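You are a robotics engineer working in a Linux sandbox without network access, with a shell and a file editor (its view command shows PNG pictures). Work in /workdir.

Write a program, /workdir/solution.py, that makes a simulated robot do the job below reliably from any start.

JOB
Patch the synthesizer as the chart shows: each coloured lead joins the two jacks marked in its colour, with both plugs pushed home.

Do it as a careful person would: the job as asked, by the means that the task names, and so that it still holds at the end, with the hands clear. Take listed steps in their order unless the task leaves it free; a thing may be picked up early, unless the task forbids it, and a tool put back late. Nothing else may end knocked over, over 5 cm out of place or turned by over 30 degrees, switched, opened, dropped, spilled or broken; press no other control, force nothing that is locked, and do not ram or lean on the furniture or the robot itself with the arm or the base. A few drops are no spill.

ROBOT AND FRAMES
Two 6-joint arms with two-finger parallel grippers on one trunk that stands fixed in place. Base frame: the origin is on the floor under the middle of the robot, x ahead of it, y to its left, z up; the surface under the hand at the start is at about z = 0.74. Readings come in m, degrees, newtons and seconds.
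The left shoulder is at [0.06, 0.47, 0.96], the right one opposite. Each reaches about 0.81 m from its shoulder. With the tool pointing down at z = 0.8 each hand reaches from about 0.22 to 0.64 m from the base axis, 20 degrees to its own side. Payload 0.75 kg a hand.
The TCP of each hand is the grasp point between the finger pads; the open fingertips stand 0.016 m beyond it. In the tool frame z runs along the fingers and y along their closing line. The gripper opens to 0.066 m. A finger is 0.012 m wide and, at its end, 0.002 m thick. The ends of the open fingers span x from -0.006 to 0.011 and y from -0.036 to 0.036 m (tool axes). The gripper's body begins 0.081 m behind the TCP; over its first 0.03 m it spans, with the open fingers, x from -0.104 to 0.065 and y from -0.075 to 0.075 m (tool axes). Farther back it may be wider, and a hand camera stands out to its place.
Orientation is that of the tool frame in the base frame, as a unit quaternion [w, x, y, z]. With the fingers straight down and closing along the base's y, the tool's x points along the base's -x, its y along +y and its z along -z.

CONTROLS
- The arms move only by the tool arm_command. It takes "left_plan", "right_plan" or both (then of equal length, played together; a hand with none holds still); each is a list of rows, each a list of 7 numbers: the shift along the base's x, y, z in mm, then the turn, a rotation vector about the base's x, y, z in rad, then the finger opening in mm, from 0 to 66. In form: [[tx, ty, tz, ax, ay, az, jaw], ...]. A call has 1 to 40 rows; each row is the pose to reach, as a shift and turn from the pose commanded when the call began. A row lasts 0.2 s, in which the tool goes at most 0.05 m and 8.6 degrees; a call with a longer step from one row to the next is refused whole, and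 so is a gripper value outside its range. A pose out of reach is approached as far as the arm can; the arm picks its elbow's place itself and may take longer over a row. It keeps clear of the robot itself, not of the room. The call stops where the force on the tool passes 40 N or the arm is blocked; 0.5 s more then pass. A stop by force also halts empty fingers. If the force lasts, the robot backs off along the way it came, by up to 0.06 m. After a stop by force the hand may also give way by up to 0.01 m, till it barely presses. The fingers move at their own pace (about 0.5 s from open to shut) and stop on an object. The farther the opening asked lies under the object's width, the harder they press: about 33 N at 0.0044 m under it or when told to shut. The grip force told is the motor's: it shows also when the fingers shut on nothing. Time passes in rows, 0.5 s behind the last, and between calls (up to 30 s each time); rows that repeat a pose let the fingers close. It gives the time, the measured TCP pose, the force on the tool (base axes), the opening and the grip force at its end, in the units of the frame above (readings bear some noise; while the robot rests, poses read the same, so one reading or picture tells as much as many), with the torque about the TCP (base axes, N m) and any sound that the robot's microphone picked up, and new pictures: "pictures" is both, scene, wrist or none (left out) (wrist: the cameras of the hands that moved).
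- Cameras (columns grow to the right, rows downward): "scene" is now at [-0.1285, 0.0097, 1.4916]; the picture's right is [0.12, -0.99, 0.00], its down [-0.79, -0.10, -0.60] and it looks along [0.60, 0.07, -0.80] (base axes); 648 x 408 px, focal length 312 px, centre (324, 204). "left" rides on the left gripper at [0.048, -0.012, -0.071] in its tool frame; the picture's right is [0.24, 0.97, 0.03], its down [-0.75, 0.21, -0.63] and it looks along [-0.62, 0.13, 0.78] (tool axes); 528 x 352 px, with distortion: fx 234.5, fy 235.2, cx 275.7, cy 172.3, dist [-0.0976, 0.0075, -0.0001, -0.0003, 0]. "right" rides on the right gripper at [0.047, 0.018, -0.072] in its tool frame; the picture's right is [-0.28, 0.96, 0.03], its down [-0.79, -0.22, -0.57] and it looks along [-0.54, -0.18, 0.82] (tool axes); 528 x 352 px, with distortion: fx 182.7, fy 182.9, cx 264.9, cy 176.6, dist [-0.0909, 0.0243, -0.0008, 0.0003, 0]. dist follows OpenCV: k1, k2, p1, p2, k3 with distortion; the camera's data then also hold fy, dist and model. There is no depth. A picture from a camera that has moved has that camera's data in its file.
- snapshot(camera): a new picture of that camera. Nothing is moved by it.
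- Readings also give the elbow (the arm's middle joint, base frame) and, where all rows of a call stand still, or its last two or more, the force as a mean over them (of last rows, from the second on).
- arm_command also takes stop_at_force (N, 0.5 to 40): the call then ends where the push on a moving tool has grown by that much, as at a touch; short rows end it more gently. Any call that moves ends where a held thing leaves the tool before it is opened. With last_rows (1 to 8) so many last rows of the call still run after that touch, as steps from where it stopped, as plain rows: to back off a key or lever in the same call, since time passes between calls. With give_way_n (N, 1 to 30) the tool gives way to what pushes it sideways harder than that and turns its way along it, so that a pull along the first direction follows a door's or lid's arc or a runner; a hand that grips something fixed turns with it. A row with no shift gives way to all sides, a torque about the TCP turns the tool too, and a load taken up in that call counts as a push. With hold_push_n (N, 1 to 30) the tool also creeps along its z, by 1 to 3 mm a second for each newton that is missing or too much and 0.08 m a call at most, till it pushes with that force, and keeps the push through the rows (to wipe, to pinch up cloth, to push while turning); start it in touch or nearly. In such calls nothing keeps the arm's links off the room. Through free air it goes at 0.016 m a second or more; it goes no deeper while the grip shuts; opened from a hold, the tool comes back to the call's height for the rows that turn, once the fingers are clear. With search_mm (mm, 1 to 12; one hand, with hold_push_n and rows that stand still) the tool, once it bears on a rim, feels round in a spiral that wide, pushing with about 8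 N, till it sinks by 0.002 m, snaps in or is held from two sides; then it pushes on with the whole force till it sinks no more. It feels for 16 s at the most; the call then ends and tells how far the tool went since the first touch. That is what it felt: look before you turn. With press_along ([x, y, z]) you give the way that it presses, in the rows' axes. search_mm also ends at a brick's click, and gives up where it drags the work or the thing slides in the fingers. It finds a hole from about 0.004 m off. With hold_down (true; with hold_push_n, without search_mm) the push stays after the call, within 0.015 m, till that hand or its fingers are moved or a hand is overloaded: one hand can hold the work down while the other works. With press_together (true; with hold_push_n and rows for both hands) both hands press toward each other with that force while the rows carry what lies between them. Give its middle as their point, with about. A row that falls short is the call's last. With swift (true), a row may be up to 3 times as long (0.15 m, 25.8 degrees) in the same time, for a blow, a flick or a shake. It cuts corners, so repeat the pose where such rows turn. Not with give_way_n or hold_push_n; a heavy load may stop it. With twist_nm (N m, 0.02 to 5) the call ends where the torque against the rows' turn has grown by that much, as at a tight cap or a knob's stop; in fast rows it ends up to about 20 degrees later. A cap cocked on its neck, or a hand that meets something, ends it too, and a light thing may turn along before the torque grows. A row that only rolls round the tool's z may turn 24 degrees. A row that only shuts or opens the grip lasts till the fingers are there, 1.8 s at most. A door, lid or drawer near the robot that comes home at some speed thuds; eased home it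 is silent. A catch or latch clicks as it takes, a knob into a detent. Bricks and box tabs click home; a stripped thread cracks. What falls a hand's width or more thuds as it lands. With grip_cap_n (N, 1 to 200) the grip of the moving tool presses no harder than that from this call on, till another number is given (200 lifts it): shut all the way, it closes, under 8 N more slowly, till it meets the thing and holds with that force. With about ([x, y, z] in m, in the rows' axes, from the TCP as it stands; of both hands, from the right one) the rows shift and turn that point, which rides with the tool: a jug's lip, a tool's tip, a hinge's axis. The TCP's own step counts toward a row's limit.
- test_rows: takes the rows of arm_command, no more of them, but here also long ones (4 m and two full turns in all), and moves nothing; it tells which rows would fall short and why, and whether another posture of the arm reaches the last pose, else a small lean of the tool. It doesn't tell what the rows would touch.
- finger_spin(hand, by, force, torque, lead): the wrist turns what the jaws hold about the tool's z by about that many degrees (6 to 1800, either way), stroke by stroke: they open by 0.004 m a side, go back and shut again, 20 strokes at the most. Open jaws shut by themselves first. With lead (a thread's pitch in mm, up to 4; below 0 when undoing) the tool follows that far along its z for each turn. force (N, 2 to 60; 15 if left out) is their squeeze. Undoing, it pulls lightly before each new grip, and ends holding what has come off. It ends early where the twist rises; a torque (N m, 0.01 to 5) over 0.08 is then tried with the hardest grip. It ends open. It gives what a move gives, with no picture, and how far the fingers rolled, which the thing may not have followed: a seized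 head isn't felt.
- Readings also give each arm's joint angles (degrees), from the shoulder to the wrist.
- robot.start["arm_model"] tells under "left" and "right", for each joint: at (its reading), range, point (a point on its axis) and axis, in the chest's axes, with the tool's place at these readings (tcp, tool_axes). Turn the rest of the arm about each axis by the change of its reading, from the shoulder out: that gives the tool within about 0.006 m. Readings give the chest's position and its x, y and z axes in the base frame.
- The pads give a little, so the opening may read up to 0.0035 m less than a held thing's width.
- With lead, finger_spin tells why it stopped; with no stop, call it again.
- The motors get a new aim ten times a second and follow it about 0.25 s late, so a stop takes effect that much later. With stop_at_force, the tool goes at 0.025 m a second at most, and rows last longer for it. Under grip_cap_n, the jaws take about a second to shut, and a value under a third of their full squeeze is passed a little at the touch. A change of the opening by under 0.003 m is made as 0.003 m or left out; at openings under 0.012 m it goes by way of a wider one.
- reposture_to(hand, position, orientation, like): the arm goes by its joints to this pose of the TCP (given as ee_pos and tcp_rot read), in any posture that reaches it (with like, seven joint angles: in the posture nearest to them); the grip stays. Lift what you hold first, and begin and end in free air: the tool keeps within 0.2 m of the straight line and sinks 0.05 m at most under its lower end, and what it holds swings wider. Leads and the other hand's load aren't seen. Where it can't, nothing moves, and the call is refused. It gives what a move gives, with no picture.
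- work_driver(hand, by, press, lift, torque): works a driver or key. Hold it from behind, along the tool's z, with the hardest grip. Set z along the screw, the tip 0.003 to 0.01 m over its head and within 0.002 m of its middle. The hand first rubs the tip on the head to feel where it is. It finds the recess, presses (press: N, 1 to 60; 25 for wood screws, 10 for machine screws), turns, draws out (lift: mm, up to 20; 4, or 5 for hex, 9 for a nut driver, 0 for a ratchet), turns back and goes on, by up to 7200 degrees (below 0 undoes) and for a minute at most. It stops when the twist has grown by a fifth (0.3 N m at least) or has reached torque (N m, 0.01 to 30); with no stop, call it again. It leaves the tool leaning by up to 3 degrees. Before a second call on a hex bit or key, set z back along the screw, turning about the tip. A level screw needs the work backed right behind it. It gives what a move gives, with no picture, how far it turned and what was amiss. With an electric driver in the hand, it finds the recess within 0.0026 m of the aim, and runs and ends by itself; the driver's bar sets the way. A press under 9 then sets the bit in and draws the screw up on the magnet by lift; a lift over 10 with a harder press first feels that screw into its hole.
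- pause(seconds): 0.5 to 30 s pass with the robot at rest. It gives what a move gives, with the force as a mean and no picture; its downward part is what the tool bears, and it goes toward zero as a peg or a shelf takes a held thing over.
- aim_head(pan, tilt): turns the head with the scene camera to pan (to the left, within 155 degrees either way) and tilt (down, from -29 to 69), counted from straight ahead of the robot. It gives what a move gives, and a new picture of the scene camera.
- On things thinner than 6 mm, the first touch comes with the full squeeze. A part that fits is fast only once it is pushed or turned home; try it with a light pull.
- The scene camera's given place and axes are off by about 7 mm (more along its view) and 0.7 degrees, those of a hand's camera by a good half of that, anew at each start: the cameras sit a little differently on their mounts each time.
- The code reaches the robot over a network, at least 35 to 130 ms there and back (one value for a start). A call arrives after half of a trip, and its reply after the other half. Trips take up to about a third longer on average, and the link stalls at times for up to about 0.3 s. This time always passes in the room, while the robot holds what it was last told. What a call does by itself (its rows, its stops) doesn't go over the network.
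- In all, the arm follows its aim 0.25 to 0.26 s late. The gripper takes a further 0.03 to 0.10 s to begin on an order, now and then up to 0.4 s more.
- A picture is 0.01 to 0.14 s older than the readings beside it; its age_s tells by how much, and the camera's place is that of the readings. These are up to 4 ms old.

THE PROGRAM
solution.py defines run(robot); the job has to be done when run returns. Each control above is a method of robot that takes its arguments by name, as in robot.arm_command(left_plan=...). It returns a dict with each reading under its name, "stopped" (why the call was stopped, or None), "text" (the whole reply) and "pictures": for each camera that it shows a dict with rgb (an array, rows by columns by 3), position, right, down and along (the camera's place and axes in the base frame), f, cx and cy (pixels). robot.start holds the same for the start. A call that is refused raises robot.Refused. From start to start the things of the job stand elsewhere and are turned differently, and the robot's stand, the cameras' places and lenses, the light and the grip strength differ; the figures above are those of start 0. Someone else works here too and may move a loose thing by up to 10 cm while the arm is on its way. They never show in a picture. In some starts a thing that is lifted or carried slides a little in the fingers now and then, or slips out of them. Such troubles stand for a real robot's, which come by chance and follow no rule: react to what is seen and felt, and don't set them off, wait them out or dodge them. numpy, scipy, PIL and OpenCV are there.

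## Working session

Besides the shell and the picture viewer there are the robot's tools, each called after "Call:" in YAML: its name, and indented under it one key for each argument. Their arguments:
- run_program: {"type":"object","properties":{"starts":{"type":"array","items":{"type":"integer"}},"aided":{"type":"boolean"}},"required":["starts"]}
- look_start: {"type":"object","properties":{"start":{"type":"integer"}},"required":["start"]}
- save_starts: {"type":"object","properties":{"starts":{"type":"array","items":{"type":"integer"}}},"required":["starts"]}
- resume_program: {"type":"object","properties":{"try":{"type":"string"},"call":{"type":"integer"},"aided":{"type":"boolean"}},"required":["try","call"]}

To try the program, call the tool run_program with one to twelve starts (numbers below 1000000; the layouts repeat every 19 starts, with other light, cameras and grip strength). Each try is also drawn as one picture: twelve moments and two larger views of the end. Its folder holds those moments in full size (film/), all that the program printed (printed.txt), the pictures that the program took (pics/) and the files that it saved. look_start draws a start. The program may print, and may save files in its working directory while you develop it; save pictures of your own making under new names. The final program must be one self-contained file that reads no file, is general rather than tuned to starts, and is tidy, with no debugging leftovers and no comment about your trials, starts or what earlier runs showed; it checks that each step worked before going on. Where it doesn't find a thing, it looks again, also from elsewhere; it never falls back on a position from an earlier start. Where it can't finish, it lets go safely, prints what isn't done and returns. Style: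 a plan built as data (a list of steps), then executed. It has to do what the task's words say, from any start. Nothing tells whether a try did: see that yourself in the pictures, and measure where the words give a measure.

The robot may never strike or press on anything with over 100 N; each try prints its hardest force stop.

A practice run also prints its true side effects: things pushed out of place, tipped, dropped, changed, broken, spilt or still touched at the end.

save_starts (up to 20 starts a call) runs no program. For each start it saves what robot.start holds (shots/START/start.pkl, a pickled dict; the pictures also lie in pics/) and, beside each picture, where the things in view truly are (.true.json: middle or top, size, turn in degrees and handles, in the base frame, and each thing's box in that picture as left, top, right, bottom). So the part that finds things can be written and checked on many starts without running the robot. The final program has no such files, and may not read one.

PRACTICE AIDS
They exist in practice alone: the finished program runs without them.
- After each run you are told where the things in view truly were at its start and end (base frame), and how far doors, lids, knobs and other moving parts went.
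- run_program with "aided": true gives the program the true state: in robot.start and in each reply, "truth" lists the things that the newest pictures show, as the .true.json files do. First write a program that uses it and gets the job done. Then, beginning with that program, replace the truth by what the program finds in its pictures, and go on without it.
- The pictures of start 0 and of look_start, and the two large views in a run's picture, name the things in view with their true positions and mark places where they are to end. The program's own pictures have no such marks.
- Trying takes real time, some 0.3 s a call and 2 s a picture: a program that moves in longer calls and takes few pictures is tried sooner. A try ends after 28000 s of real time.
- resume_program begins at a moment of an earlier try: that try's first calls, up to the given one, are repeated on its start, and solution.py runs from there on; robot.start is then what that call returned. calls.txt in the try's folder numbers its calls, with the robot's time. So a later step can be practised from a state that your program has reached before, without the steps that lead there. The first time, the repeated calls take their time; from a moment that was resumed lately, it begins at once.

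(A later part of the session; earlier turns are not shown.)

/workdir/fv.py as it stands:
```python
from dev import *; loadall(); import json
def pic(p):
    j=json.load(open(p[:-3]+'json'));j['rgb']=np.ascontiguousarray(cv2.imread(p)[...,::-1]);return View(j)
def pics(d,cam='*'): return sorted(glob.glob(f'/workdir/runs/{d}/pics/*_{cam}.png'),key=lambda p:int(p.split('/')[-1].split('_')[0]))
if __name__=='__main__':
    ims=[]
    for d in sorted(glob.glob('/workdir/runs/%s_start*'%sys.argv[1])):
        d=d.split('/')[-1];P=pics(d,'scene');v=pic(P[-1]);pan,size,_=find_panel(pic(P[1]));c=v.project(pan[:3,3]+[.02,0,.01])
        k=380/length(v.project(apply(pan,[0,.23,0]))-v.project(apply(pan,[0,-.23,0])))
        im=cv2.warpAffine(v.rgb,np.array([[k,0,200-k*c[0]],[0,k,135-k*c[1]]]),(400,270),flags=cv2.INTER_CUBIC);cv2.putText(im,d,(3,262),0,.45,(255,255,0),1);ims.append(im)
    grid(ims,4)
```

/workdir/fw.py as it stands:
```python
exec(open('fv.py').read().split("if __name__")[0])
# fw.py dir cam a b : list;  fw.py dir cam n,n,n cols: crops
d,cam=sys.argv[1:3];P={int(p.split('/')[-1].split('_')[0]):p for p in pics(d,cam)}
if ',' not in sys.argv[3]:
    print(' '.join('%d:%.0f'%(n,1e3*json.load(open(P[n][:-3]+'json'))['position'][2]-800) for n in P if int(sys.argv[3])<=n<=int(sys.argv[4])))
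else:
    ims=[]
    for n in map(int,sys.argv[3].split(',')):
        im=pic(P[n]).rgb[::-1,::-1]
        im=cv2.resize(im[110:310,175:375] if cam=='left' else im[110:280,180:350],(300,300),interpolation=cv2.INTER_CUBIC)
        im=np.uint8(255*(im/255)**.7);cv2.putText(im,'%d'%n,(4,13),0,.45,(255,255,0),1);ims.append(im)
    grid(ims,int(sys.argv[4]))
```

```bash
cd /workdir && ls; ls tries 2>/dev/null | tail -5; cat src/room.py
```

```text
br.py
build.py
ca.py
cg.py
ch2.py
ch3.py
ch4.py
ch5.py
chr.py
cn.py
crop.py
cv_.py
cz.py
dev.py
e1.py
e2.py
e3.py
e4.py
e5.py
e6.py
e7.py
ed.py
exp
fe.py
final.py
fr.py
fr2.py
fs.py
fv.py
fw.py
hb.py
hk.py
ho.py
id_.py
ins.py
km.py
lg.py
lint.py
lk.py
lo.py
m2.py
m3.py
m4.py
mo.py
mock.py
mont.py
mt.py
o.sh
o1.txt
o2.txt
oc.py
op.py
op2.py
own.py
p1.py
p2.py
p3.py
p4.py
pics
pr.py
ps.py
pt.py
r1.py
r2.py
r3.py
r4.py
r5.py
r6.py
r7.py
r9.py
rf.py
risk.py
rod.py
runs
sc.py
seg.sh
sg.sh
sh_.py
shots
sl.py
sl2.py
sm.py
sn.py
solution.py
solution_048.py
src
src_029
src_034
src_036
src_036b
src_037
src_038
src_042
src_045
src_046
src_047
src_048
src_old
start0
t.py
t1.py
t2.py
t3.py
tc.py
td.py
tk.py
tp.py
tw.py
v
vw.py
w1.py
w2.py
w3.py
w4.py
w5.py
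wb.py
wh.py
wk.py
wt.py
wv.py
zj.py


# ---------------------------------------------------------------------------------------------- keeping clear

def finger_balls():
    """Balls that fill a shut finger: x, y, z, radius."""
    balls = []
    for back in (0.001, 0.005, 0.011, 0.019, 0.03, 0.044, 0.06):
        radius = 0.001 + 0.125 * back
        for x in np.linspace(-0.002 - 0.535 * back + radius, 0.008 + 0.293 * back - radius, 3):
            balls.append((x, 0.25 * back, 0.016 - back, radius))
    return np.array(balls)


FINGER = finger_balls()
ROUGH_FINGER = np.array([(3, 2, 8, 8), (0, 7, -12, 16), (-4, 14, -45, 28)]) / 1000
HAND = np.array([(49, 0, -72, 22), (30, 0, -95, 20), (-45, 0, -108, 24), (-82, 0, -107, 29), (0, 0, -135, 35),
                 (0, 0, -170, 32)] + [(0, y, -100, 27) for y in (-54, -18, 18, 54)]) / 1000
# Where on a hand a loop can hook, and the way on which it slides off: fingers, camera, housing, the crossbar's ends.
HOOKS = np.array([[(0, 0, -0.015), (0, 0, 1)], [(0.04, 0, -0.085), (1, 0, 0)], [(-0.07, 0, -0.115), (-1, 0, 0)],
                  [(0, 0.065, -0.115), (0, 1, 0)], [(0, -0.065, -0.115), (0, -1, 0)]])
PLUG_BALLS = np.array([(0, 0, -19, 6.6), (0, 0, -6, 6.6), (0, 0, 11, 3), (0, 0, 25, 3)]) / 1000
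PLATFORM_EDGE, PLATFORM_TOP, WALLS = 0.20, 0.835, 0.66
CABLE_BEND, LOOP_HEIGHT, LOOP_SWAY = 0.022, 0.14, 0.07
LEGS = (0.131, 0.161)    # free cable between a hand that holds its middle and the first plug, and the second
UNBEARABLE = 60          # the cost of a posture at which it is not taken


def arm_balls(arm, q, jaw, rough):
    """Centres, radii and wished clearances of balls that fill an arm from the elbow on; if rough, with its plug."""
    elbow, wrist, tool = arm.kin.chain(q)
    finger, hand = (ROUGH_FINGER if rough else FINGER) + [0, jaw / 2000, 0, 0], HAND.copy()
    hand[:2, 1] = arm.mount[1, 3]
    local = np.vstack([finger, finger * [1, -1, 1, 1], hand])
    if rough and arm.hold:
        local = np.vstack([local, np.column_stack([apply(arm.held, PLUG_BALLS[:, :3]), PLUG_BALLS[:, 3]])])
    forearm = wrist[:, None] + np.linspace(0, 0.8, 5)[:, None] * (elbow - wrist)[:, None]
    wished = np.clip(0.0025 - 0.11 * local[:, 2], 0.001, 0.015)
    return np.hstack([apply(tool, local[:, :3]), forearm]), np.r_[local[:, 3], [0.038] * 5], np.r_[wished, [0.015] * 5]


def hanging(plug, size):
    """Points along a lead that hangs from a plug; the last two are the other plug's front face and tip."""
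    tail = -plug[..., :3, 2]
    along = np.r_[0.02, 0.045, 0.07, 0.1, 0.14, 0.18, 0.22, 0.26, CABLE_LENGTH + np.cumsum([0, TAIL_LENGTH, PIN_LENGTH]) * size]
    first = np.arccos(np.clip(-tail[..., 2:], -1, 1))
    angle = 4 * np.arctan(np.tan(first / 4) * np.exp(-along / CABLE_BEND))
    out = 2 * CABLE_BEND * (np.sin(first / 2) - np.sin(angle / 2))
    drop = along - 2 * CABLE_BEND * (np.cos(angle / 2) - np.cos(first / 2))
    return (apply(plug, -UP * TAIL_LENGTH * size)[..., None, :]
            + out[..., None] * unit(tail * LEVEL)[..., None, :] - drop[..., None] * UP)


def slack(first, last, cable=CABLE_LENGTH):
    """How much of a length of cable is to spare between two poses that it leaves against their z."""
    chord = last[..., :3, 3] - first[..., :3, 3]
    bends = sum(1 - np.sqrt(0.501 - 0.5 * dot(unit(chord), axis)) for axis in (first[..., :3, 2], -last[..., :3, 2]))
    return cable - length(chord) - 2 * CABLE_BEND * bends


def leg_slacks(tails, middle):
    """The same for the stretches from the plugs' tails to the cable's middle."""
    return [slack(*leg) for leg in zip(tails, (middle @ pose(about(X, np.pi)), middle), LEGS)]


def spanning(*tails):
    """Points between which the cable runs from one plug's tail to the other's: taut, and sagging."""
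    share = np.linspace(0.1, 0.9, 7)[:, None]
    first, last = (apply(tail, -UP * CABLE_BEND)[..., None, :] for tail in tails)
    taut = first + share * (last - first)
    return np.hstack([taut, taut - UP * share * (1 - share) * np.sqrt(np.maximum(slack(*tails), 0))[:, None, None]])


def least_share(points, radii, wished, others, other_radii, other_wished):
    """The least clearance between two sets of balls, as a share of the wished one."""
    squares = dot(points, points)[..., None] + dot(others, others)[:, None] - 2 * points @ others.swapaxes(1, 2)
    return ((np.sqrt(np.abs(squares)) - np.add.outer(radii, other_radii)) / np.add.outer(wished, other_wished)).min(axis=(1, 2))


def nearness(share):
    """The cost of a clearance that is this share of the wished one."""
    return 4 * np.clip(1 - share, 0, 1) ** 2 + 25 * np.log1p(np.maximum(0.3 - share, 0))


def from_nearest(points, places):
    """Level distance from points to the nearest of some places."""
    if not len(places):
        return np.ones(points.shape[:-1])
    places, points = np.array(places)[:, :2], points[..., :2]
    return np.sqrt(np.abs(dot(points, points) + (dot(places, places) - 2 * points @ places.T).min(axis=-1)))


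class Room:
    """The synthesizer with the plugs in it, the chart and the table."""

    def __init__(self, panel, size):
        self.panel, self.size = panel, size
        self.chart, self.chart_size = None, 1.0
        self.pairs = None         # colour: its two jacks, as the chart shows them
        self.lead = None          # the colour at hand
        self.seated = {}          # jack: colour
        self.loose = set()        # jacks whose plugs did not snap home
        self.tries = Counter()    # jack: failed tries
        self.loops = []           # places in the panel's frame over which the laid loops stand

    @property
    def ends(self):
        """The jacks that hold the lead at hand."""
        return [jack for jack, colour in self.seated.items() if colour == self.lead]

    @property
    def anchor(self):
        """The jack that holds one end of the lead at hand, while its other end is still out."""
        return self.ends[0] if len(self.ends) == 1 else None

    @property
    def table(self):
        return self.panel[2, 3] - CASE_HEIGHT * self.size

    @property
    def jacks(self):
        return apply(self.panel, JACKS * self.size)

    def home(self, jack, forward=0.0):
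        """The pose of a plug that is pushed home."""
        return pose(leaning(forward, 0), self.jacks[jack])

    def tail(self, plug):
        return plug @ pose(position=-UP * TAIL_LENGTH * self.size)

    def chart_gap(self, points):
        local = apply(inverse(self.chart), points) / self.chart_size
        return box_gap(local, [0, -CHART_SIDE, -0.1], [CHART_HEIGHT, CHART_SIDE, 0])

    def gap(self, points):
        """Distance from points to the nearest hard thing but the table."""
        local = apply(inverse(self.panel), points) / self.size
        case = box_gap(local, [CASE_FRONT, -CASE_SIDE, -1], [CASE_BACK, CASE_SIDE, 0])
        knobs = box_gap(local, KNOBS[-1] - [0.01, 0.01, 1], KNOBS[0] + [0.01, 0.01, 0.02])
        plugs = box_gap(np.stack([from_nearest(local, JACKS[list(self.seated)]), local[..., 2]], -1), -1, [BODY_RADIUS, 0.03])
        chart, platform = self.chart_gap(points), box_gap(points[..., ::2], -1, [PLATFORM_EDGE, PLATFORM_TOP])
        return np.min([self.size * np.min([case, knobs, plugs], axis=0), chart, platform, WALLS - np.abs(points[..., 1])], axis=0)

    def loop_gap(self, points):
        """Distance from points to the space that the cables of the seated plugs may fill; a hand in it may get hooked."""
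        local = apply(inverse(self.panel), points)
        feet = np.maximum(from_nearest(local, JACKS[list(self.seated)] * self.size) - 0.045, local[..., 2] - 0.1)
        crowns = np.hypot(from_nearest(local, self.loops), np.maximum(local[..., 2] + LOOP_SWAY - LOOP_HEIGHT, 0)) - LOOP_SWAY
        return np.minimum(feet, crowns)

    def shows_table(self, eye, points, panel_too):
        """Which points on the table are not hidden from an eye by the chart (or the synthesizer)."""
        def crossing(plane, size):
            start, ends = apply(inverse(plane), eye), apply(inverse(plane), points)
            return (start + (ends - start) * start[2] / (start[2] - ends[..., 2:]))[..., :2] / size

        clear = box_gap(crossing(self.chart, self.chart_size), [0, -CHART_SIDE], [CHART_HEIGHT, CHART_SIDE]) > 0.003
        case = box_gap(crossing(self.panel, self.size), [CASE_FRONT - 0.03, -CASE_SIDE], [CASE_BACK, CASE_SIDE]) < 0
        return clear & ~(case & panel_too)


def arm_crowding(room, arm, q, jaw, wary=0.0, wading=0.014):
    """How near rows of joint angles bring an arm to its limits and to things. `wary` (m) wishes more room;
    `wading` (m) is how deep it may go into the loops at little cost."""
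    points, radii, wished = arm_balls(arm, q, jaw, wary)
    gaps = np.minimum(room.gap(points), points[..., 2] - room.table) - radii
    bulk = radii > (0.015 if jaw > 30 else 0.019)
    return (arm.kin.strain(q) + nearness((gaps / (wished + wary)).min(axis=1)) + excess(-gaps.min(axis=1), 0.005, 0.002)
            + 8 * np.log1p(excess((radii[bulk] - room.loop_gap(points[:, bulk])).max(axis=1), -wary / 2, wading) / 8))


def crowding(rig, postures, jaws=None, wary=0.0, fixed=None):
    """The same for postures {arm: joint angles}, with the lead and with the other arm, which stays (or is at `fixed`)."""
    room, cost, shapes, tools = rig.room, 0.0, {}, {}
    for arm in rig.arms:
        q = np.atleast_2d(postures.get(arm, arm.q if fixed is None else fixed))
        jaw = (jaws or {}).get(arm, max(arm.jaw, arm.opening * 1000))
        points, radii, wished = arm_balls(arm, q, jaw, wary)
        shapes[arm], tools[arm] = (points, radii, wished + 0.001 + wary / 2), arm.kin.forward(q)
        if arm in postures:
            cost = cost + arm_crowding(room, arm, q, jaw, wary)
    if np.min(length(shapes[rig.arms[0]][0][:, 0] - shapes[rig.arms[1]][0][:, 0])) < 0.45:
        cost = cost + nearness(least_share(*shapes[rig.arms[0]], *shapes[rig.arms[1]]))
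    plugs = {arm: tools[arm] @ arm.held for arm in rig.arms if arm.hold}
    middles = [plugs.pop(arm) for arm in rig.arms if arm.hold is BY_CABLE]
    tails = [room.tail(plug) for plug in [*map(room.home, room.ends), *plugs.values()]][:2]
    if middles:
        return cost + sum(excess(-spare, -0.02, 0.008) for spare in leg_slacks(tails, middles[0]))
    if plugs and len(tails) > 1:
        cable = spanning(*tails)
        cameras = [apply(tools[arm], arm.mount[:3, 3]) for arm in rig.arms]
        snag = sum(excess(-length(cable - camera[:, None]).min(axis=1), -0.075, 0.015) for camera in cameras)
        return cost + 6 * np.log1p(snag / 6) + excess(-slack(*tails), -0.025, 0.015)
    for arm, plug in plugs.items():
        lead = hanging(plug, room.size)
        lead[..., 2] = np.maximum(lead[..., 2], room.table)
        gaps, cable = np.minimum(room.gap(lead), room.loop_gap(lead)).min(axis=1), lead[:, :None if wary else -3]
        cost = cost + (arm in postures) * np.log1p(excess(-gaps, -0.02 - wary / 2, 0.012))
        cost = cost + 0.3 * nearness(least_share(cable, [CABLE_RADIUS], [0.008], *shapes[rig.other(arm)]))
    return cost


def held_back(arm, goal, most):
    """Whether something twists a hand that should be free, or keeps it more than `most` (m) from its goal."""
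    return length((arm.kin.forward(goal) - arm.tool)[:3, 3]) > most or length(arm.moment) > 0.31


def follow(rig, paths, speed):
    """Move along paths. A hand that sets out from among the loops stops on its way, to feel whether one has hooked on it."""
    stops = set()
    for arm, path in paths.items():
        hooks = apply(arm.kin.forward(np.vstack([arm.q, path])), HOOKS[:, 0])
        gone = (length(hooks[1:] - hooks[0]) * (rig.room.loop_gap(hooks[0]) < 0.05)).max(axis=1)
        stops |= {np.argmax(gone > way) + 1 for way in (0.05, 0.1, 0.15, 0.2) if gone.max() > way + 0.03} | {len(path)}
    for first, last in zip([0] + sorted(stops), sorted(stops)):
        rig.move({arm: path[first:last] for arm, path in paths.items()}, speed)
        rig.check_holds()
        for arm, path in paths.items():
            arm.stuck = held_back(arm, path[last - 1], 0.02 if arm.hold is BY_CABLE else 0.011)
            if arm.stuck:
                raise Trouble("something holds the %s arm back" % arm.hand)


def travel(rig, goals, speed=0.2):
    """Take arms to joint angles {arm: angles} together, on a curve that keeps clear of things."""
    arms, share = list(goals), np.linspace(0, 1, 19)[1:, None]
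    bows = np.hstack([3 * share * (1 - share) ** 2, 3 * share ** 2 * (1 - share)])

    def curves(values):
        bulges = values.reshape(-1, len(arms), 2, 6)
        return {arm: arm.q + share * (goals[arm] - arm.q) + bows @ bulges[:, i] for i, arm in enumerate(arms)}

    def along(values, wary=0.02):
        return crowding(rig, {arm: q.reshape(-1, 6) for arm, q in curves(values).items()}, wary=wary).reshape(len(values), -1)

    values = np.zeros(12 * len(arms))
    costs = along(values[None])[0]
    if np.any(costs > 1 + np.maximum(costs[0] * (1 - 4 * share[:, 0] ** 2), costs[-1] * (1 - 4 * (1 - share[:, 0]) ** 2))):
        for spread in (0.3, 0.6, 1.0):
            values = minimise(lambda v: along(v).mean(axis=1) + 0.075 / spread * dot(v, v),
                              values, [spread] * len(values), 150, 7)[0]
            if along(values[None], 0.0).max() < 20 + max(crowding(rig, {arm: arm.q for arm in arms}), crowding(rig, goals)):
                break
        else:
            raise Trouble("there is no clear way for the %s arm" % arms[0].hand)
    follow(rig, {arm: q[0] for arm, q in curves(values[None]).items()}, speed)


def feasible(rig, cost, centres, spread, count=600, rounds=8):
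    """The values that cost least; after a failure, others that cost little more."""
    whim, phases = 0.4 * min(rig.retries, 3), DICE.uniform(0, 2 * np.pi, len(spread))
    values, least = minimise(lambda v: cost(v) + whim * np.cos(v / spread + phases).sum(axis=1), centres, spread, count, rounds)
    if least > UNBEARABLE:
        raise Trouble("no posture of the arms was found")
    return values


def nearby(rig, arm, tool, play):
    """Joint angles for a tool pose, or for one about `play` (m) from it that is easier to reach."""
    spread = np.repeat([12 * play, play], 3)

    def cost(v):
        q = arm.kin.solve(nudged(tool, v))
        return arm_crowding(rig.room, arm, q, arm.jaw) + 4 * length(v / spread) ** 2 + length(q - arm.q) ** 2

    return arm.kin.solve(nudged(tool, minimise(cost, np.zeros(6), spread, 200, 6)[0]))


def find_hook(room, arm):
    """Which hook of a hand, pulled at from which lead's foot, best explains the force and torque on it; None if none does."""
    def felt(force, moment):    # in units of the joints' friction
        return np.r_[arm.kin.torques(arm.q, arm.tool[:3, 3], force)[:3] / [0.8, 1.5, 2.3], moment / 0.13]

    def misfit(hook, foot):
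        place = apply(arm.tool, HOOKS[hook, 0])
        pattern = unit(felt(foot - place, np.cross(place - arm.tool[:3, 3], foot - place)))
        return (((length(foot - place) - 0.16) / 0.025) ** 2 - max(dot(pattern, felt(arm.force, arm.moment)), 0) ** 2
                + 2 * excess(unit(foot - place) @ arm.tool[:3, :3] @ HOOKS[hook, 1], 0.7, 0.3) + 2 * DICE.random())

    feet = [room.jacks[[jack for jack in room.seated if room.seated[jack] == colour]].mean(axis=0) + UP * TAIL_LENGTH
            for colour in dict.fromkeys(room.seated.values())]
    least, hook, lead = min([(misfit(hook, foot), hook, lead) for hook in range(len(HOOKS)) for lead, foot in enumerate(feet)],
                            default=(0, 0, 0))
    return (hook, feet[lead]) if least < -4 else None


def shed_cable(rig, arm, hook, foot):
    """Ease the cable that pulls at a hook and point that hook at the cable's foot. Gives the way on which it then comes off."""
    if arm.hold is BY_PIN and rig.other(arm).hold:
        let_go(rig, arm, BY_PIN.jaw)    # the fingers may have shut round it
    tool = arm.tool
    place, outward = apply(tool, HOOKS[hook, 0]), tool[:3, :3] @ HOOKS[hook, 1]

    def postures(v):
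        return arm.kin.solve(pose(turn(v[..., :3]), place + v[..., 3:]) @ shifted(tool, -place))

    def cost(v):
        pulls = foot - place - v[:, 3:]
        return (sum(crowding(rig, {arm: postures(v * share)}, wary=0.01) for share in (0.5, 1)) / 2
                + 30 * (1 - dot(turn(v[:, :3]) @ outward, unit(pulls))) + 3 * length(unit(pulls) + UP) ** 2
                + ((length(pulls) - length(foot - place) + 0.02) / 0.005) ** 2 + 1.5 * length(postures(v) - arm.q) ** 2)

    values = minimise(cost, np.zeros(6), [0.5, 0.5, 0.5, 0.04, 0.04, 0.04], 800, 14)[0]
    rig.move({arm: postures(np.outer([0, 0.25, 0.5, 0.75, 1], values))}, 0.08, free=False)
    return unit(place + values[3:] - foot)


def withdraw(rig, arm, steps):
    """Raise a hand step by step as far as its lead allows, feeling whether a cable has hooked on it."""
    way, free = unit(UP - arm.tool[:3, 2] * LEVEL * 0.6), 0
    for _ in range(steps + 12):
        hooked = arm.stuck and find_hook(rig.room, arm)
        if hooked:
            way, steps = shed_cable(rig, arm, *hooked), 4
        goal = nearby(rig, arm, shifted(arm.tool, way * (0.016 if arm.stuck else 0.028)), 0.003)
        if (arm.hold or arm.stuck) and crowding(rig, {arm: goal}) > crowding(rig, {arm: arm.q}) + 3:
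            return
        rig.move({arm: [goal]}, 0.08, free=False)
        arm.stuck = held_back(arm, goal, 0.0085)
        free = 0 if arm.stuck else free + 1
        if free == steps:
            return
    raise Trouble("a cable holds the %s hand back" % arm.hand)


def parked(arm):
    return arm.kin.solve(pose(leaning(-0.2 * arm.side, 0.35), [0.37, 0.42 * arm.side, 1.12]))
```

```bash
cd /workdir && python fw.py 048_start157 left 440 900; python fw.py 048_start157 left 470,474,505,554,558,571,582,595,612,616 5; cat exp/harness.py; cat exp/full.py; sed -n 445,475p $(ls -d runs/048_start157 2>/dev/null || echo x)/calls.txt | cut -c1-150
```

```text
450:245 452:269 459:261 470:136 471:136 474:102 505:119 507:116 525:494 527:498 534:499 554:137 555:137 558:104 571:68 582:68 595:65 608:490 612:135 613:135 616:103 633:101 634:101 649:68 659:69 670:67 684:493 688:493 690:504 697:501 724:133 725:133 728:100 745:97 746:97 765:63 776:63 789:63 804:491 808:488 810:494 817:495 837:139 838:139 841:104 858:102 859:102 880:67 890:66 900:66


# ---------------------------------------------------------------- development harness
import pickle, builtins, traceback, base64, zlib, io
np.set_printoptions(precision=4, suppress=True, linewidth=200)
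rad = np.radians
_out = open("out.txt", "w")
def print(*a, **k): builtins.print(*a, **k, file=_out, flush=True)
class _Pickler(pickle.Pickler):
    def persistent_id(self, o):
        if isinstance(o, Proxy): return "robot"
        if isinstance(o, Hold): return next(n for n in ("BY_PIN", "BY_BODY", "READY", "ASKEW", "BY_CABLE") if globals()[n] is o)
        if isinstance(o, type) and globals().get(o.__name__) is o and o.__module__ == Proxy.__module__: return o.__name__
class _Unpickler(pickle.Unpickler):
    def persistent_load(self, p): return PROXY if p == "robot" else globals()[p]
def _dumps(o):
    b = io.BytesIO(); _Pickler(b).dump(o); return zlib.compress(b.getvalue(), 1)
def checkpoint(state, tag=""):
    open("state_%d.bin" % PROXY.n, "wb").write(_dumps(state)); print("CHECKPOINT", PROXY.n, tag)
def keep(name, o):
    open("keep_%d_%s.bin" % (PROXY.n, name), "wb").write(_dumps(o))
def note(*a):
    print("[%d t=%.0f]" % (PROXY.n, PROXY.t), *a)
class Proxy:
    def __init__(self, robot):
        self.r = robot; self.start = robot.start; self.Refused = robot.Refused; self.log = []; self.n = RESUME_CALL * (robot.start['time'] > 0); self.t = 0; self.rig = None
    def __getattr__(self, name):
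        f = getattr(self.r, name)
        def g(**kw):
            self.n += 1
            r = f(**kw)
            self.t = r.get("time", self.t)
            e = dict(r); e["pictures"] = {c: {**p, "rgb": zlib.crc32(np.ascontiguousarray(p["rgb"]).tobytes())} for c, p in (r.get("pictures") or {}).items()}
            self.log.append((self.n, name, kw, e))
            extra = [l for l in r.get("text", "").split("\n") if any(w in l for w in ("sound", "heard", "short", "stopp", "click", "thud"))]
            if extra: note("   >>", extra)
            return r
        return g
def run(robot):
    global PROXY
    PROXY = Proxy(robot)
    try:
        main(PROXY, _Unpickler(io.BytesIO(zlib.decompress(base64.b64decode(STATE)))).load() if STATE and PROXY.n else None)
    except Exception:
        print("\n".join(l for l in traceback.format_exc().split("\n")[3:] if l.strip(" ~^"))); builtins.print("EXC")
    finally:
        pickle.dump(PROXY.log, open("log.pkl", "wb"))
def show(arm, goal=None, tag=""):
    t = arm.tool
    e = "" if goal is None else "err %s %s" % (((t - goal)[:3, 3] * 1000).round(1), np.degrees(rotvec(t[:3, :3] @ goal[:3, :3].T)).round(1))
    note(tag, arm.hand, t[:3, 3], e, "q", np.degrees(arm.q).round(), "F", arm.force, "open", arm.opening)
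def grasp_on(plug,s,h,phi,depth=.009):
    a=plug[:3,2];h=unit(h-np.dot(h,a)*a)
    ax=frame(a*np.cos(phi)+h*np.sin(phi),a*np.sin(phi)-h*np.cos(phi))
    return pose(ax,plug[:3,3]+a*s-ax@[.002,0,depth])
def moved(T,d): return pose(T[:3,:3],T[:3,3]+d)
def pshow(tag,p,arm,sc=None):
    h=inverse(arm.tool)@p
    note(tag,np.round(sc,2) if sc else '',p[:3,3],p[:3,2],'in',arm.hand,(h[:3,3]*1e3).round(1),np.degrees([np.arctan2(h[0,2],h[2,2]),h[1,2]]).round(1))
import sys, time
def _f(x, k=1, n=1):
    return " ".join(("%%.%df" % n) % v for v in np.ravel(x) * k)
def _caller(d=2):
    f = sys._getframe(d)
    while f.f_code.co_name in ("feasible", "w", "<lambda>", "<genexpr>", "go", "reach", "<listcomp>"): f = f.f_back
    return f.f_code.co_name
def _wrap(owner, name, after):
    d = owner if isinstance(owner, dict) else None
    f = d[name] if d else getattr(owner, name)
    def w(*a, **k):
        t0 = time.process_time(); r = f(*a, **k); after(_caller(), r, time.process_time() - t0, *a, **k); return r
    if d: d[name] = w
    else: setattr(owner, name, w)
VIEWS, FITS, G = {}, [], globals()
def _seen(who, v, dt, rig, arm=None):
    v.picture["n"] = PROXY.n
    VIEWS[PROXY.n] = dict(who=who if who != "shot" else _caller(4), cam=arm.hand if arm else "scene", place=v.place, tool=arm.tool if arm else None, jaw=arm.opening if arm else 0, colour=NOW[0],
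                          picture={**v.picture, "rgb": cv2.imencode(".jpg", v.rgb, [cv2.IMWRITE_JPEG_QUALITY, 96, cv2.IMWRITE_JPEG_SAMPLING_FACTOR, cv2.IMWRITE_JPEG_SAMPLING_FACTOR_444])[1]})
def _fit(who, r, dt, shots, guess, spread, *a, **k):
    FITS.append(dict(who=who, n=[s.view.picture["n"] for s in shots], colour=shots[0].colour, guess=guess, spread=spread, plug=r[0], scores=r[1]))
    d = inverse(guess) @ r[0]
    if who != "fitted": note("  fit", who, _f(r[1], 1, 2), "d", _f(d[:3, 3], 1e3), "tilt", _f(d[:2, 2], 57.3))
def _min(who, r, dt, *a, **k):
    if who not in ("plan_seating", "find_chart", "search_plug"): note("  opt", who, "%.1f" % r[1], _f(r[0], 1, 2) if len(r[0]) < 12 else "", "cpu %.1f" % dt)
def _move(who, r, dt, rig, paths, *a, **k):
    note("  mv", who, *["%s %s e %s F %s o %.1f" % (m.hand[0], _f(m.tool[:3, 3], 1e3, 0), _f((m.tool - m.kin.forward(p[-1]))[:3, 3], 1e3), _f(rig.reply[m.hand + "_force"], 1, 0), m.opening * 1e3) for m, p in paths.items()])
def _held(arm): return "held %s phi %.1f" % (_f(arm.held[:3, 3], 1e3), np.degrees(np.arctan2(arm.held[0, 2], arm.held[2, 2])))
NOW = [None]
_wrap(Rig, "look", _seen); _wrap(Rig, "look_round", _seen); _wrap(G, "find_plug", _fit); _wrap(G, "minimise", _min); _wrap(Rig, "move", _move)
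_wrap(Rig, "grip", lambda who, r, dt, rig, arm, jaw: note("  grip", arm.hand[0], jaw, "%.1f" % (arm.opening * 1e3), "F", _f(rig.reply[arm.hand + "_force"], 1, 0)))
_wrap(G, "close_on", lambda who, r, dt, rig, arm, *a: note("  closed", _held(arm)))
_wrap(G, "sight_panel", lambda who, r, dt, v, panel, *a: note("  rings", who, r and len(r[1])))
_wrap(G, "watch_swing", lambda who, r, dt, rig, arm, c, p: note("  swing %.1f" % (r[1] * 1e3), _f(apply(inverse(p), r[0][:3, 3]), 1e3)))
def _tip(rig, p):
    d = apply(p, UP * PIN_LENGTH * rig.room.size) - rig.room.jacks; return _f(d[np.argmin(length(d))], 1e3)
_wrap(G, "loose_plugs", lambda who, r, dt, *a: note("  loose", [(_f(p[:3, 3], 1e3, 0), round(s, 2)) for p, s in r]))
SEAT = [None]
def _st(): s = SEAT[0]; return _f(about(Z, -s.forward) @ s.tip, 1e3)
_wrap(Seating, "__init__", lambda who, r, dt, s, *a: SEAT.__setitem__(0, s))
def _aimed(who, r, dt, s, *a): note("  aim", _held(s.arm), "fix", _f(apply(s.fix, s.arm.tool[:3, 3]) - s.arm.tool[:3, 3], 1e3), "tip", _st())
_wrap(Seating, "take_aim", _aimed)
def _sh(who, r, dt, rig, arm, colour, *a):
    note("  held " + who, _f(r[0][:3, 3], 1e3), "lat %.1f slid %.1f" % (np.degrees(r[0][1, 2]), -1 if r[1] is None else r[1] * 1e3), _f(FITS[-1]["scores"], 1, 2))
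    FITS[-1]["plug"] = arm.tool @ r[0]
_wrap(G, "see_held", _sh)
_wrap(G, "see_slant", lambda who, r, dt, rig, arm, *a: note("  slant", _held(arm), _f(FITS[-2]["scores"], 1, 2)))
def _stroked(who, r, dt, s, aside, h):
    note("  @", "dry" if h > 0 else "dip", _st(), "F", _f(s.rig.reply[s.arm.hand + "_force"], 1, 0))
def _missed(who, r, dt, s, n, *a):
    if who == "find_hole" and (n[-1] == 12 or s.tip[2] < -0.006):
        note("  @ deep", _st(), n[-1])
        if s.tip[2] > -0.006: s.rig.look(s.arm)
def _laid(who, r, dt, rig, *a): rig.look_round()
_wrap(Seating, "press", _missed); _wrap(G, "lay_cable", lambda who, r, dt, rig, h, *a: rig.look(h))
_wrap(Seating, "stroke", _stroked)
_wrap(Seating, "press", lambda who, r, dt, s, n, *a: note("  @ press", n[-1], a, "SNAP" * s.rig.snapped, _st(), "lean", _f((about(Z, -s.forward) @ (s.fix @ s.arm.tool @ s.arm.held)[:3, 2])[:2], 57.3), "F", _f(s.rig.reply[s.arm.hand + "_force"], 1, 0)))
def _announce(name):
    f = G[name]
    def w(rig, *a, **k):
        note(name.upper(), *[getattr(x, "hand", x) for x in a if isinstance(x, (str, int, Arm))]); return f(rig, *a, **k)
    G[name] = w
for _n in ("pick_up", "hand_over", "catch_other_end", "plug_in", "recover", "show_plug", "put_down", "shed_cable", "take_cable", "lay_cable", "hang_anew", "unplug"): _announce(_n)
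_advance = advance
def advance(rig, step, *a):
    NOW[0] = step.colour
    if step.colour in FORCE and rig.room.anchor is not None and rig.other(a[0]).hold is BY_PIN:
        FORCE.remove(step.colour); print("NOT a trouble: forced drop"); let_go(rig, rig.other(a[0]), WIDE); a[2][pick_up] = 2; overlook(rig)
    if 'body' in FORCE: FORCE.remove('body'); a[2][pick_up] = 2
    if TROUBLES[0] >= LIMIT: raise Exception("too many troubles")
    for arm in rig.arms: arm.picture = {**arm.picture, "rgb": arm.picture["rgb"] * 0}
    rig.head_picture = {**rig.head_picture, "rgb": rig.head_picture["rgb"] * 0}; rig.reply = {**rig.reply, "pictures": None}
    checkpoint((rig, PLAN)); return _advance(rig, step, *a)
def main(robot, state):
    global PLAN
    try:
        if state:
            rig, PLAN = state; rig.retries = 0; [a.__dict__.update(stuck=False, gripped=a.held) for a in rig.arms]; PLAN = make_plan({s.colour: s.jacks for s in PLAN})
        else:
            rig = Rig(robot); assert any(attempt(survey_room, rig) and attempt(study_chart, rig) for _ in range(3)); PLAN = make_plan(rig.room.pairs)
        rig.room.__dict__ = {**Room(None, None).__dict__, **rig.room.__dict__}
        todo = [s for s in PLAN if not all(j in rig.room.seated for j in s.jacks)][:LEADS]
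        for _ in range(1 if state else 2):
            for step in todo:
                carry_out(rig, step)
                if not all(j in rig.room.seated for j in step.jacks): print("GAVE UP", step.colour)
            had = len(rig.room.seated)
            if not attempt(check_patch, rig):
                recover(rig); attempt(check_patch, rig)
            if len(rig.room.seated) < had: print("CAME OUT", had - len(rig.room.seated))
        print("SEATED", len(rig.room.seated), rig.room.loose or "")
    finally:
        pickle.dump((VIEWS, FITS), open("views.pkl", "wb"))
_wrap(G, "search_lead", lambda who, r, dt, *a: note("  chosen %.1f" % r.cost, r.arm.hand, _f(r.plug[:3, 3], 1e3, 0), "entry", _f(r.entry, 1e3, 0), r.jaw))

def _standing(who, r, dt, s): FITS[-1]["plug"] = s.arm.tool @ FITS[-1]["plug"]; note("  @ standing", r is not None and _f(about(Z, -s.forward) @ ((s.fix @ r)[:3, 3] - s.home[:3, 3]), 1e3), _f(FITS[-1]["scores"], 1, 2))
_wrap(Seating, "see_standing", _standing)
_wrap(G, "let_go", lambda who, r, dt, rig, arm, *a: who == "plug_in" and rig.look(arm))
_wrap(Seating, "push_home", lambda who, r, dt, s, *a: r or print("NOT SNAPPED"))
_wrap(Seating, "pull_out", lambda who, r, dt, s: note("  pulled", r))
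_wrap(Seating, "brush", lambda who, r, dt, s, *a: note("  @ brushed", _f(a, 1e3)))

TROUBLES = [0]
_wrap(G, "recover", lambda *a: TROUBLES.__setitem__(0, TROUBLES[0] + 1))
def _aimed2(who, r, dt, s): who == "unplug" and s.rig.look_round()
_wrap(Seating, "pull_out", _aimed2); _wrap(G, "lift_lead", lambda who, r, dt, rig, arm: who == "unplug" and rig.look_round())
def _traced(who, r, dt, shot, p, way):
    VIEWS[PROXY.n]["trace"] = r[0]; note("  trace %.2f" % r[1], _f(r[0][5] - p[5], 1e3))
_wrap(G, "trace_cable", _traced)
445 731.4 s arm_command
446 733.8 s arm_command
447 735.5 s arm_command
448 737.0 s arm_command
449 738.2 s arm_command
450 741.1 s arm_command
451 743.0 s arm_command
452 744.5 s arm_command
453 745.9 s arm_command
454 747.8 s arm_command
455 749.3 s arm_command
456 750.9 s arm_command
457 755.5 s arm_command
458 755.7 s snapshot
459 760.6 s arm_command
460 760.8 s snapshot
461 763.3 s arm_command
462 763.5 s snapshot
463 766.6 s arm_command
464 766.8 s snapshot
465 769.1 s arm_command
466 769.3 s snapshot
467 775.5 s arm_command
468 777.0 s arm_command
469 777.1 s snapshot
470 778.8 s arm_command
471 778.9 s snapshot
472 780.3 s arm_command
473 782.0 s arm_command
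474 783.0 s arm_command
475 784.9 s arm_command
```

View /workdir/v/a.png

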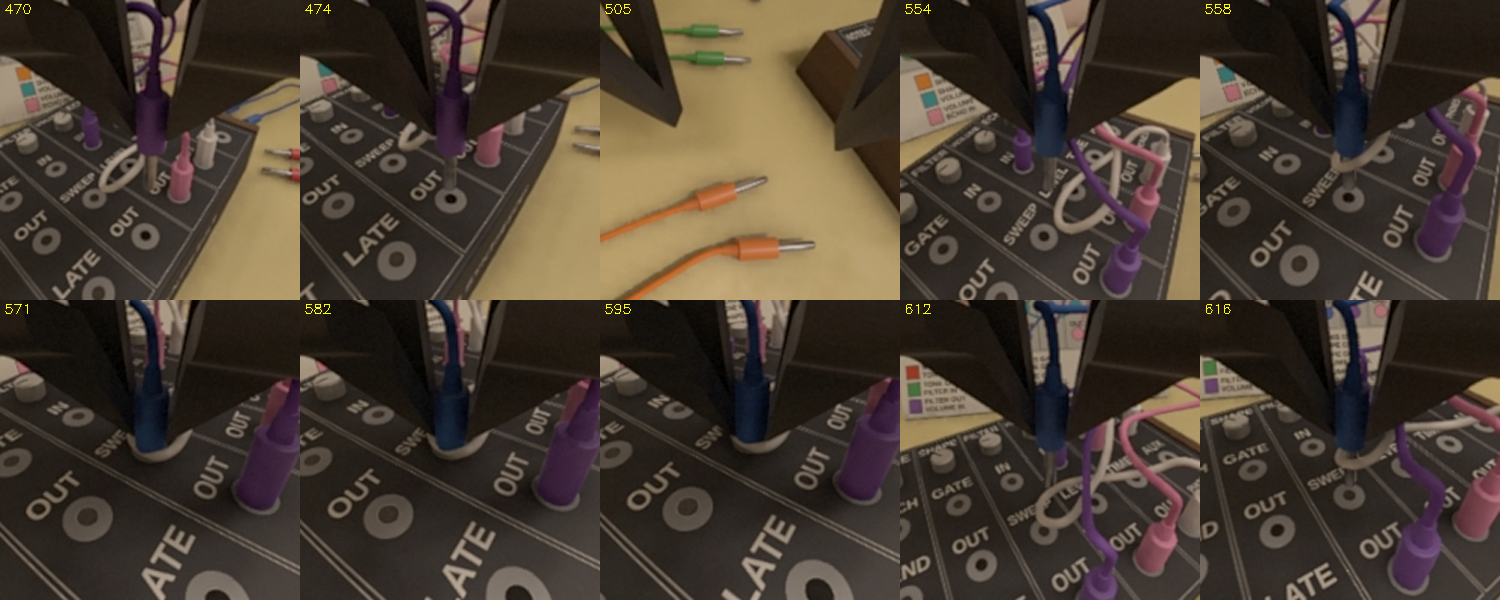

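```bash
cd /workdir && sed -n 1,400p src/kin.py | grep -n "def leeway" -A22; grep -n "def bearing" -A4 src/kin.py; grep -n "def heading" -A4 src/kin.py; grep -n "def attempt" -A12 src/*.py; grep -n "def survey_room" -A45 src/calib.py; grep -n "def study_chart" -A40 src/calib.py; cat runs/048_start157/printed.txt; grep -n -v "arm_command" runs/048_start157/calls.txt | awk '{print $1,$2,$4}' | sed -n 95,175p | tr '\n' ';'
```

```text
180:    def leeway(self, q):
181-        """How far each joint is from its ends, a stretched elbow and a straight wrist; negative if too near."""
182-        low = np.maximum(self.range[:, 0] + 0.15, [-9, -9, 0.5, -9, 0.22, -9])
183-        return np.minimum(q - low, self.range[:, 1] - 0.15 - q)
184-
185-    def strain(self, q):
186-        """The cost of joints near their ends, and of a wrist so wound up that it would wrap a cable round the fingers."""
187-        leeway, winding = self.leeway(q), np.abs(q[..., 3] + q[..., 5])
188-        return np.sum(excess(-leeway, -0.3, 0.25) + excess(-leeway, -0.08, 0.015), axis=-1) + excess(winding, 2.8, 0.2)
189-
190-    def axes(self, q):
191-        elbow, wrist, tool = self.chain(q)
192-        waist = about(Z, q[0])
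193-        forearm = waist @ about(Y, q[1] + q[2]) @ about(Z, q[3])
194-        return (np.array([UP, waist[:, 1], waist[:, 1], forearm[:, 2], forearm[:, 1], tool[:3, 2]]),
195-                np.array([self.shoulder, self.shoulder, elbow, wrist, wrist, wrist]))
196-
197-    def torques(self, q, point, force):
198-        axes, pivots = self.axes(q)
199-        return dot(axes, np.cross(point - pivots, force))
200-
201-    def weight(self, q):
202-        """Rough torques (N m) of the arm's own weight."""
57:def bearing(v):
58-    return np.arctan2(v[..., 1], v[..., 0])
59-
60-
61-def turn(spin):
53:def heading(angle):
54-    return vector(np.cos(angle), np.sin(angle), 0)
55-
56-
57-def bearing(v):
src/kin.py:27:def attempt(action, *arguments):
src/kin.py-28-    """Do an action, and tell whether it worked."""
src/kin.py-29-    try:
src/kin.py-30-        action(*arguments)
src/kin.py-31-    except (Trouble, ValueError) as trouble:    # the latter from a fit that has nothing to go by
src/kin.py-32-        print("Trouble:", trouble)
src/kin.py-33-        return False
src/kin.py-34-    return True
src/kin.py-35-
src/kin.py-36-
src/kin.py-37-def length(v):
src/kin.py-38-    return np.linalg.norm(v, axis=-1)
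src/kin.py-39-
71:def survey_room(rig):
72-    """Find the panel from the head, then measure it and each arm's errors with the hand cameras."""
73-    for arm in rig.arms:
74-        rig.fix_aim(arm)
75-    rig.move({arm: [parked(arm)] for arm in rig.arms})
76-    for pan, tilt in HEAD_AIMS:
77-        rig.head_picture = rig.call("aim_head", pan=pan, tilt=tilt)["pictures"]["scene"]
78-        panel, size, score = find_panel(rig.scene)
79-        rig.room = Room(panel, size)
80-        survey = Survey(rig)
81-        if score > 0.5 and survey.add(None, (0.02, 0.01)):
82-            break
83-    else:
84-        raise Trouble("the synthesizer was not found")
85-    for arm in rig.arms:
86-        count = 0
87-        for x, y, z, inward, tilt in SURVEY_POSES:
88-            axes = leaning(bearing(panel[:3, 0]) - arm.side * np.radians(inward), np.radians(tilt))
89-            spot = apply(panel, [x, y * arm.side, z])
90-            spot[0] = max(spot[0], PLATFORM_EDGE + 0.09)
91-            postures = arm.kin.solve(pose(axes, spot + np.outer([0, 0.03, 0.06, 0.09], unit((arm.kin.shoulder - spot) * LEVEL))))
92-            for q in postures[arm.kin.leeway(postures).min(axis=1) > 0][:1]:
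93-                rig.move({arm: [q]})
94-                rig.grip(arm, WIDE)
95-                rig.look(arm)
96-                count += survey.add(arm, np.array([0.06, 0.014]) / np.sqrt(1 + 2 * count))
97-                survey.solve()
98-        rig.move({arm: [parked(arm)]})
99-        if count < 6:
100-            raise Trouble("the %s camera does not see the jacks" % arm.hand)
101-    measured = rig.room.jacks
102-    track_panel(rig)
103-    if length(rig.room.jacks - measured).max() > 0.005:
104-        raise Trouble("the synthesizer has moved while it was measured")
105-
106-
107-def study_chart(rig):
108-    """Find the chart and read it. Two pictures from the head have to agree."""
109-    room, readings = rig.room, []
110-    for pan, tilt in HEAD_AIMS[1::-1] + HEAD_AIMS[::-1]:
111-        rig.head_picture = rig.call("aim_head", pan=pan, tilt=tilt)["pictures"]["scene"]
112-        room.chart, room.chart_size, score = find_chart(rig.scene, rig.head_tint, room.table)
113-        room.pairs = read_chart(rig.scene, room.chart, room.chart_size) if score > 0.45 else None
114-        if room.pairs and room.pairs in readings:
115-            return
116-        readings.append(room.pairs)
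107:def study_chart(rig):
108-    """Find the chart and read it. Two pictures from the head have to agree."""
109-    room, readings = rig.room, []
110-    for pan, tilt in HEAD_AIMS[1::-1] + HEAD_AIMS[::-1]:
111-        rig.head_picture = rig.call("aim_head", pan=pan, tilt=tilt)["pictures"]["scene"]
112-        room.chart, room.chart_size, score = find_chart(rig.scene, rig.head_tint, room.table)
113-        room.pairs = read_chart(rig.scene, room.chart, room.chart_size) if score > 0.45 else None
114-        if room.pairs and room.pairs in readings:
115-            return
116-        readings.append(room.pairs)
117-    raise Trouble("the chart could not be read")
118-
119-
120-def track_panel(rig):
121-    """See from the head whether the synthesizer has moved, and where to."""
122-    room, view = rig.room, rig.look_round()
123-    panel, _, score = find_panel(view, room.panel[2, 3], [room.size])
124-    if score > 0.35 and length(apply(panel, JACKS) - apply(room.panel, JACKS)).max() > 0.01:
125-        room.panel = panel
126-    seen = sight_panel(view, room.panel, room.size, (0.01, 0.01))
127-    if seen and len(seen[1]) >= 4:
128-        was, now = room.jacks[seen[1]], view.on_plane(seen[2], room.panel[:3, 3])
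129-        arms, others = was - was.mean(axis=0), now - now.mean(axis=0)
130-        spin = about(Z, np.cross(arms, others)[:, 2].sum() / (dot(arms, others).sum() + 0.005))
131-        if np.median(length(now - was)) > 0.0015:
132-            room.panel = pose(spin, now.mean(axis=0) - spin @ was.mean(axis=0)) @ room.panel
133-
134-
135-def overlook(rig):
136-    """Take the arms aside and see from the head where the synthesizer and the chart are now."""
137-    travel(rig, {arm: parked(arm) for arm in rig.arms})
138-    track_panel(rig)
139-    chart, size, score = find_chart(rig.scene, rig.head_tint, rig.room.table)
140-    if score > 0.45:
141-        rig.room.chart, rig.room.chart_size = chart, size
Trouble: the blue plug does not go home
Trouble: the blue plug does not go home
Trouble: the blue plug does not go home
Trouble: the blue plug does not go home
Trouble: the blue plug does not go home
Trouble: the blue plug has turned in the right hand
Trouble: the left hand does not see the blue plug
Trouble: the right hand does not see the blue plug
Trouble: the blue plug does not go home
Trouble: the blue plug has turned in the right hand
Not done: the blue lead is not home in both its jacks
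283:283 462.1 snapshot;285:285 469.0 snapshot;287:287 471.5 snapshot;290:290 474.9 snapshot;293:293 481.2 snapshot;294:294 481.4 snapshot;297:297 490.6 snapshot;322:322 529.8 snapshot;324:324 534.9 snapshot;326:326 537.6 snapshot;328:328 540.9 snapshot;330:330 543.4 snapshot;333:333 551.7 snapshot;335:335 553.5 snapshot;342:342 572.3 pause;343:343 572.5 snapshot;345:345 575.8 snapshot;351:351 583.7 snapshot;352:352 584.0 snapshot;354:354 588.5 snapshot;356:356 596.3 snapshot;358:358 598.1 snapshot;359:359 599.7 pause;360:360 599.8 snapshot;361:361 601.3 pause;362:362 601.4 snapshot;363:363 602.9 pause;364:364 603.1 snapshot;365:365 604.6 pause;366:366 604.7 snapshot;367:367 606.2 pause;368:368 606.3 snapshot;369:369 607.8 pause;370:370 607.9 snapshot;371:371 609.4 pause;372:372 609.5 snapshot;373:373 611.0 pause;374:374 611.1 snapshot;377:377 614.4 snapshot;380:380 625.3 snapshot;381:381 625.5 snapshot;384:384 634.6 snapshot;406:406 670.2 pause;407:407 670.3 snapshot;409:409 673.7 snapshot;415:415 681.4 snapshot;416:416 681.7 snapshot;418:418 688.0 snapshot;420:420 690.3 snapshot;423:423 694.1 snapshot;426:426 700.6 snapshot;427:427 700.9 snapshot;430:430 710.0 snapshot;458:458 755.7 snapshot;460:460 760.8 snapshot;462:462 763.5 snapshot;464:464 766.8 snapshot;466:466 769.3 snapshot;469:469 777.1 snapshot;471:471 778.9 snapshot;478:478 797.0 pause;479:479 797.2 snapshot;481:481 800.5 snapshot;487:487 807.9 snapshot;488:488 808.2 snapshot;490:490 813.5 snapshot;492:492 821.3 snapshot;494:494 823.1 snapshot;495:495 824.7 pause;496:496 824.9 snapshot;497:497 826.4 pause;498:498 826.5 snapshot;499:499 828.0 pause;500:500 828.1 snapshot;501:501 829.6 pause;502:502 829.7 snapshot;505:505 832.9 snapshot;508:508 839.2 snapshot;509:509 839.5 snapshot;512:512 848.6 snapshot;525:525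 867.7 snapshot;
```

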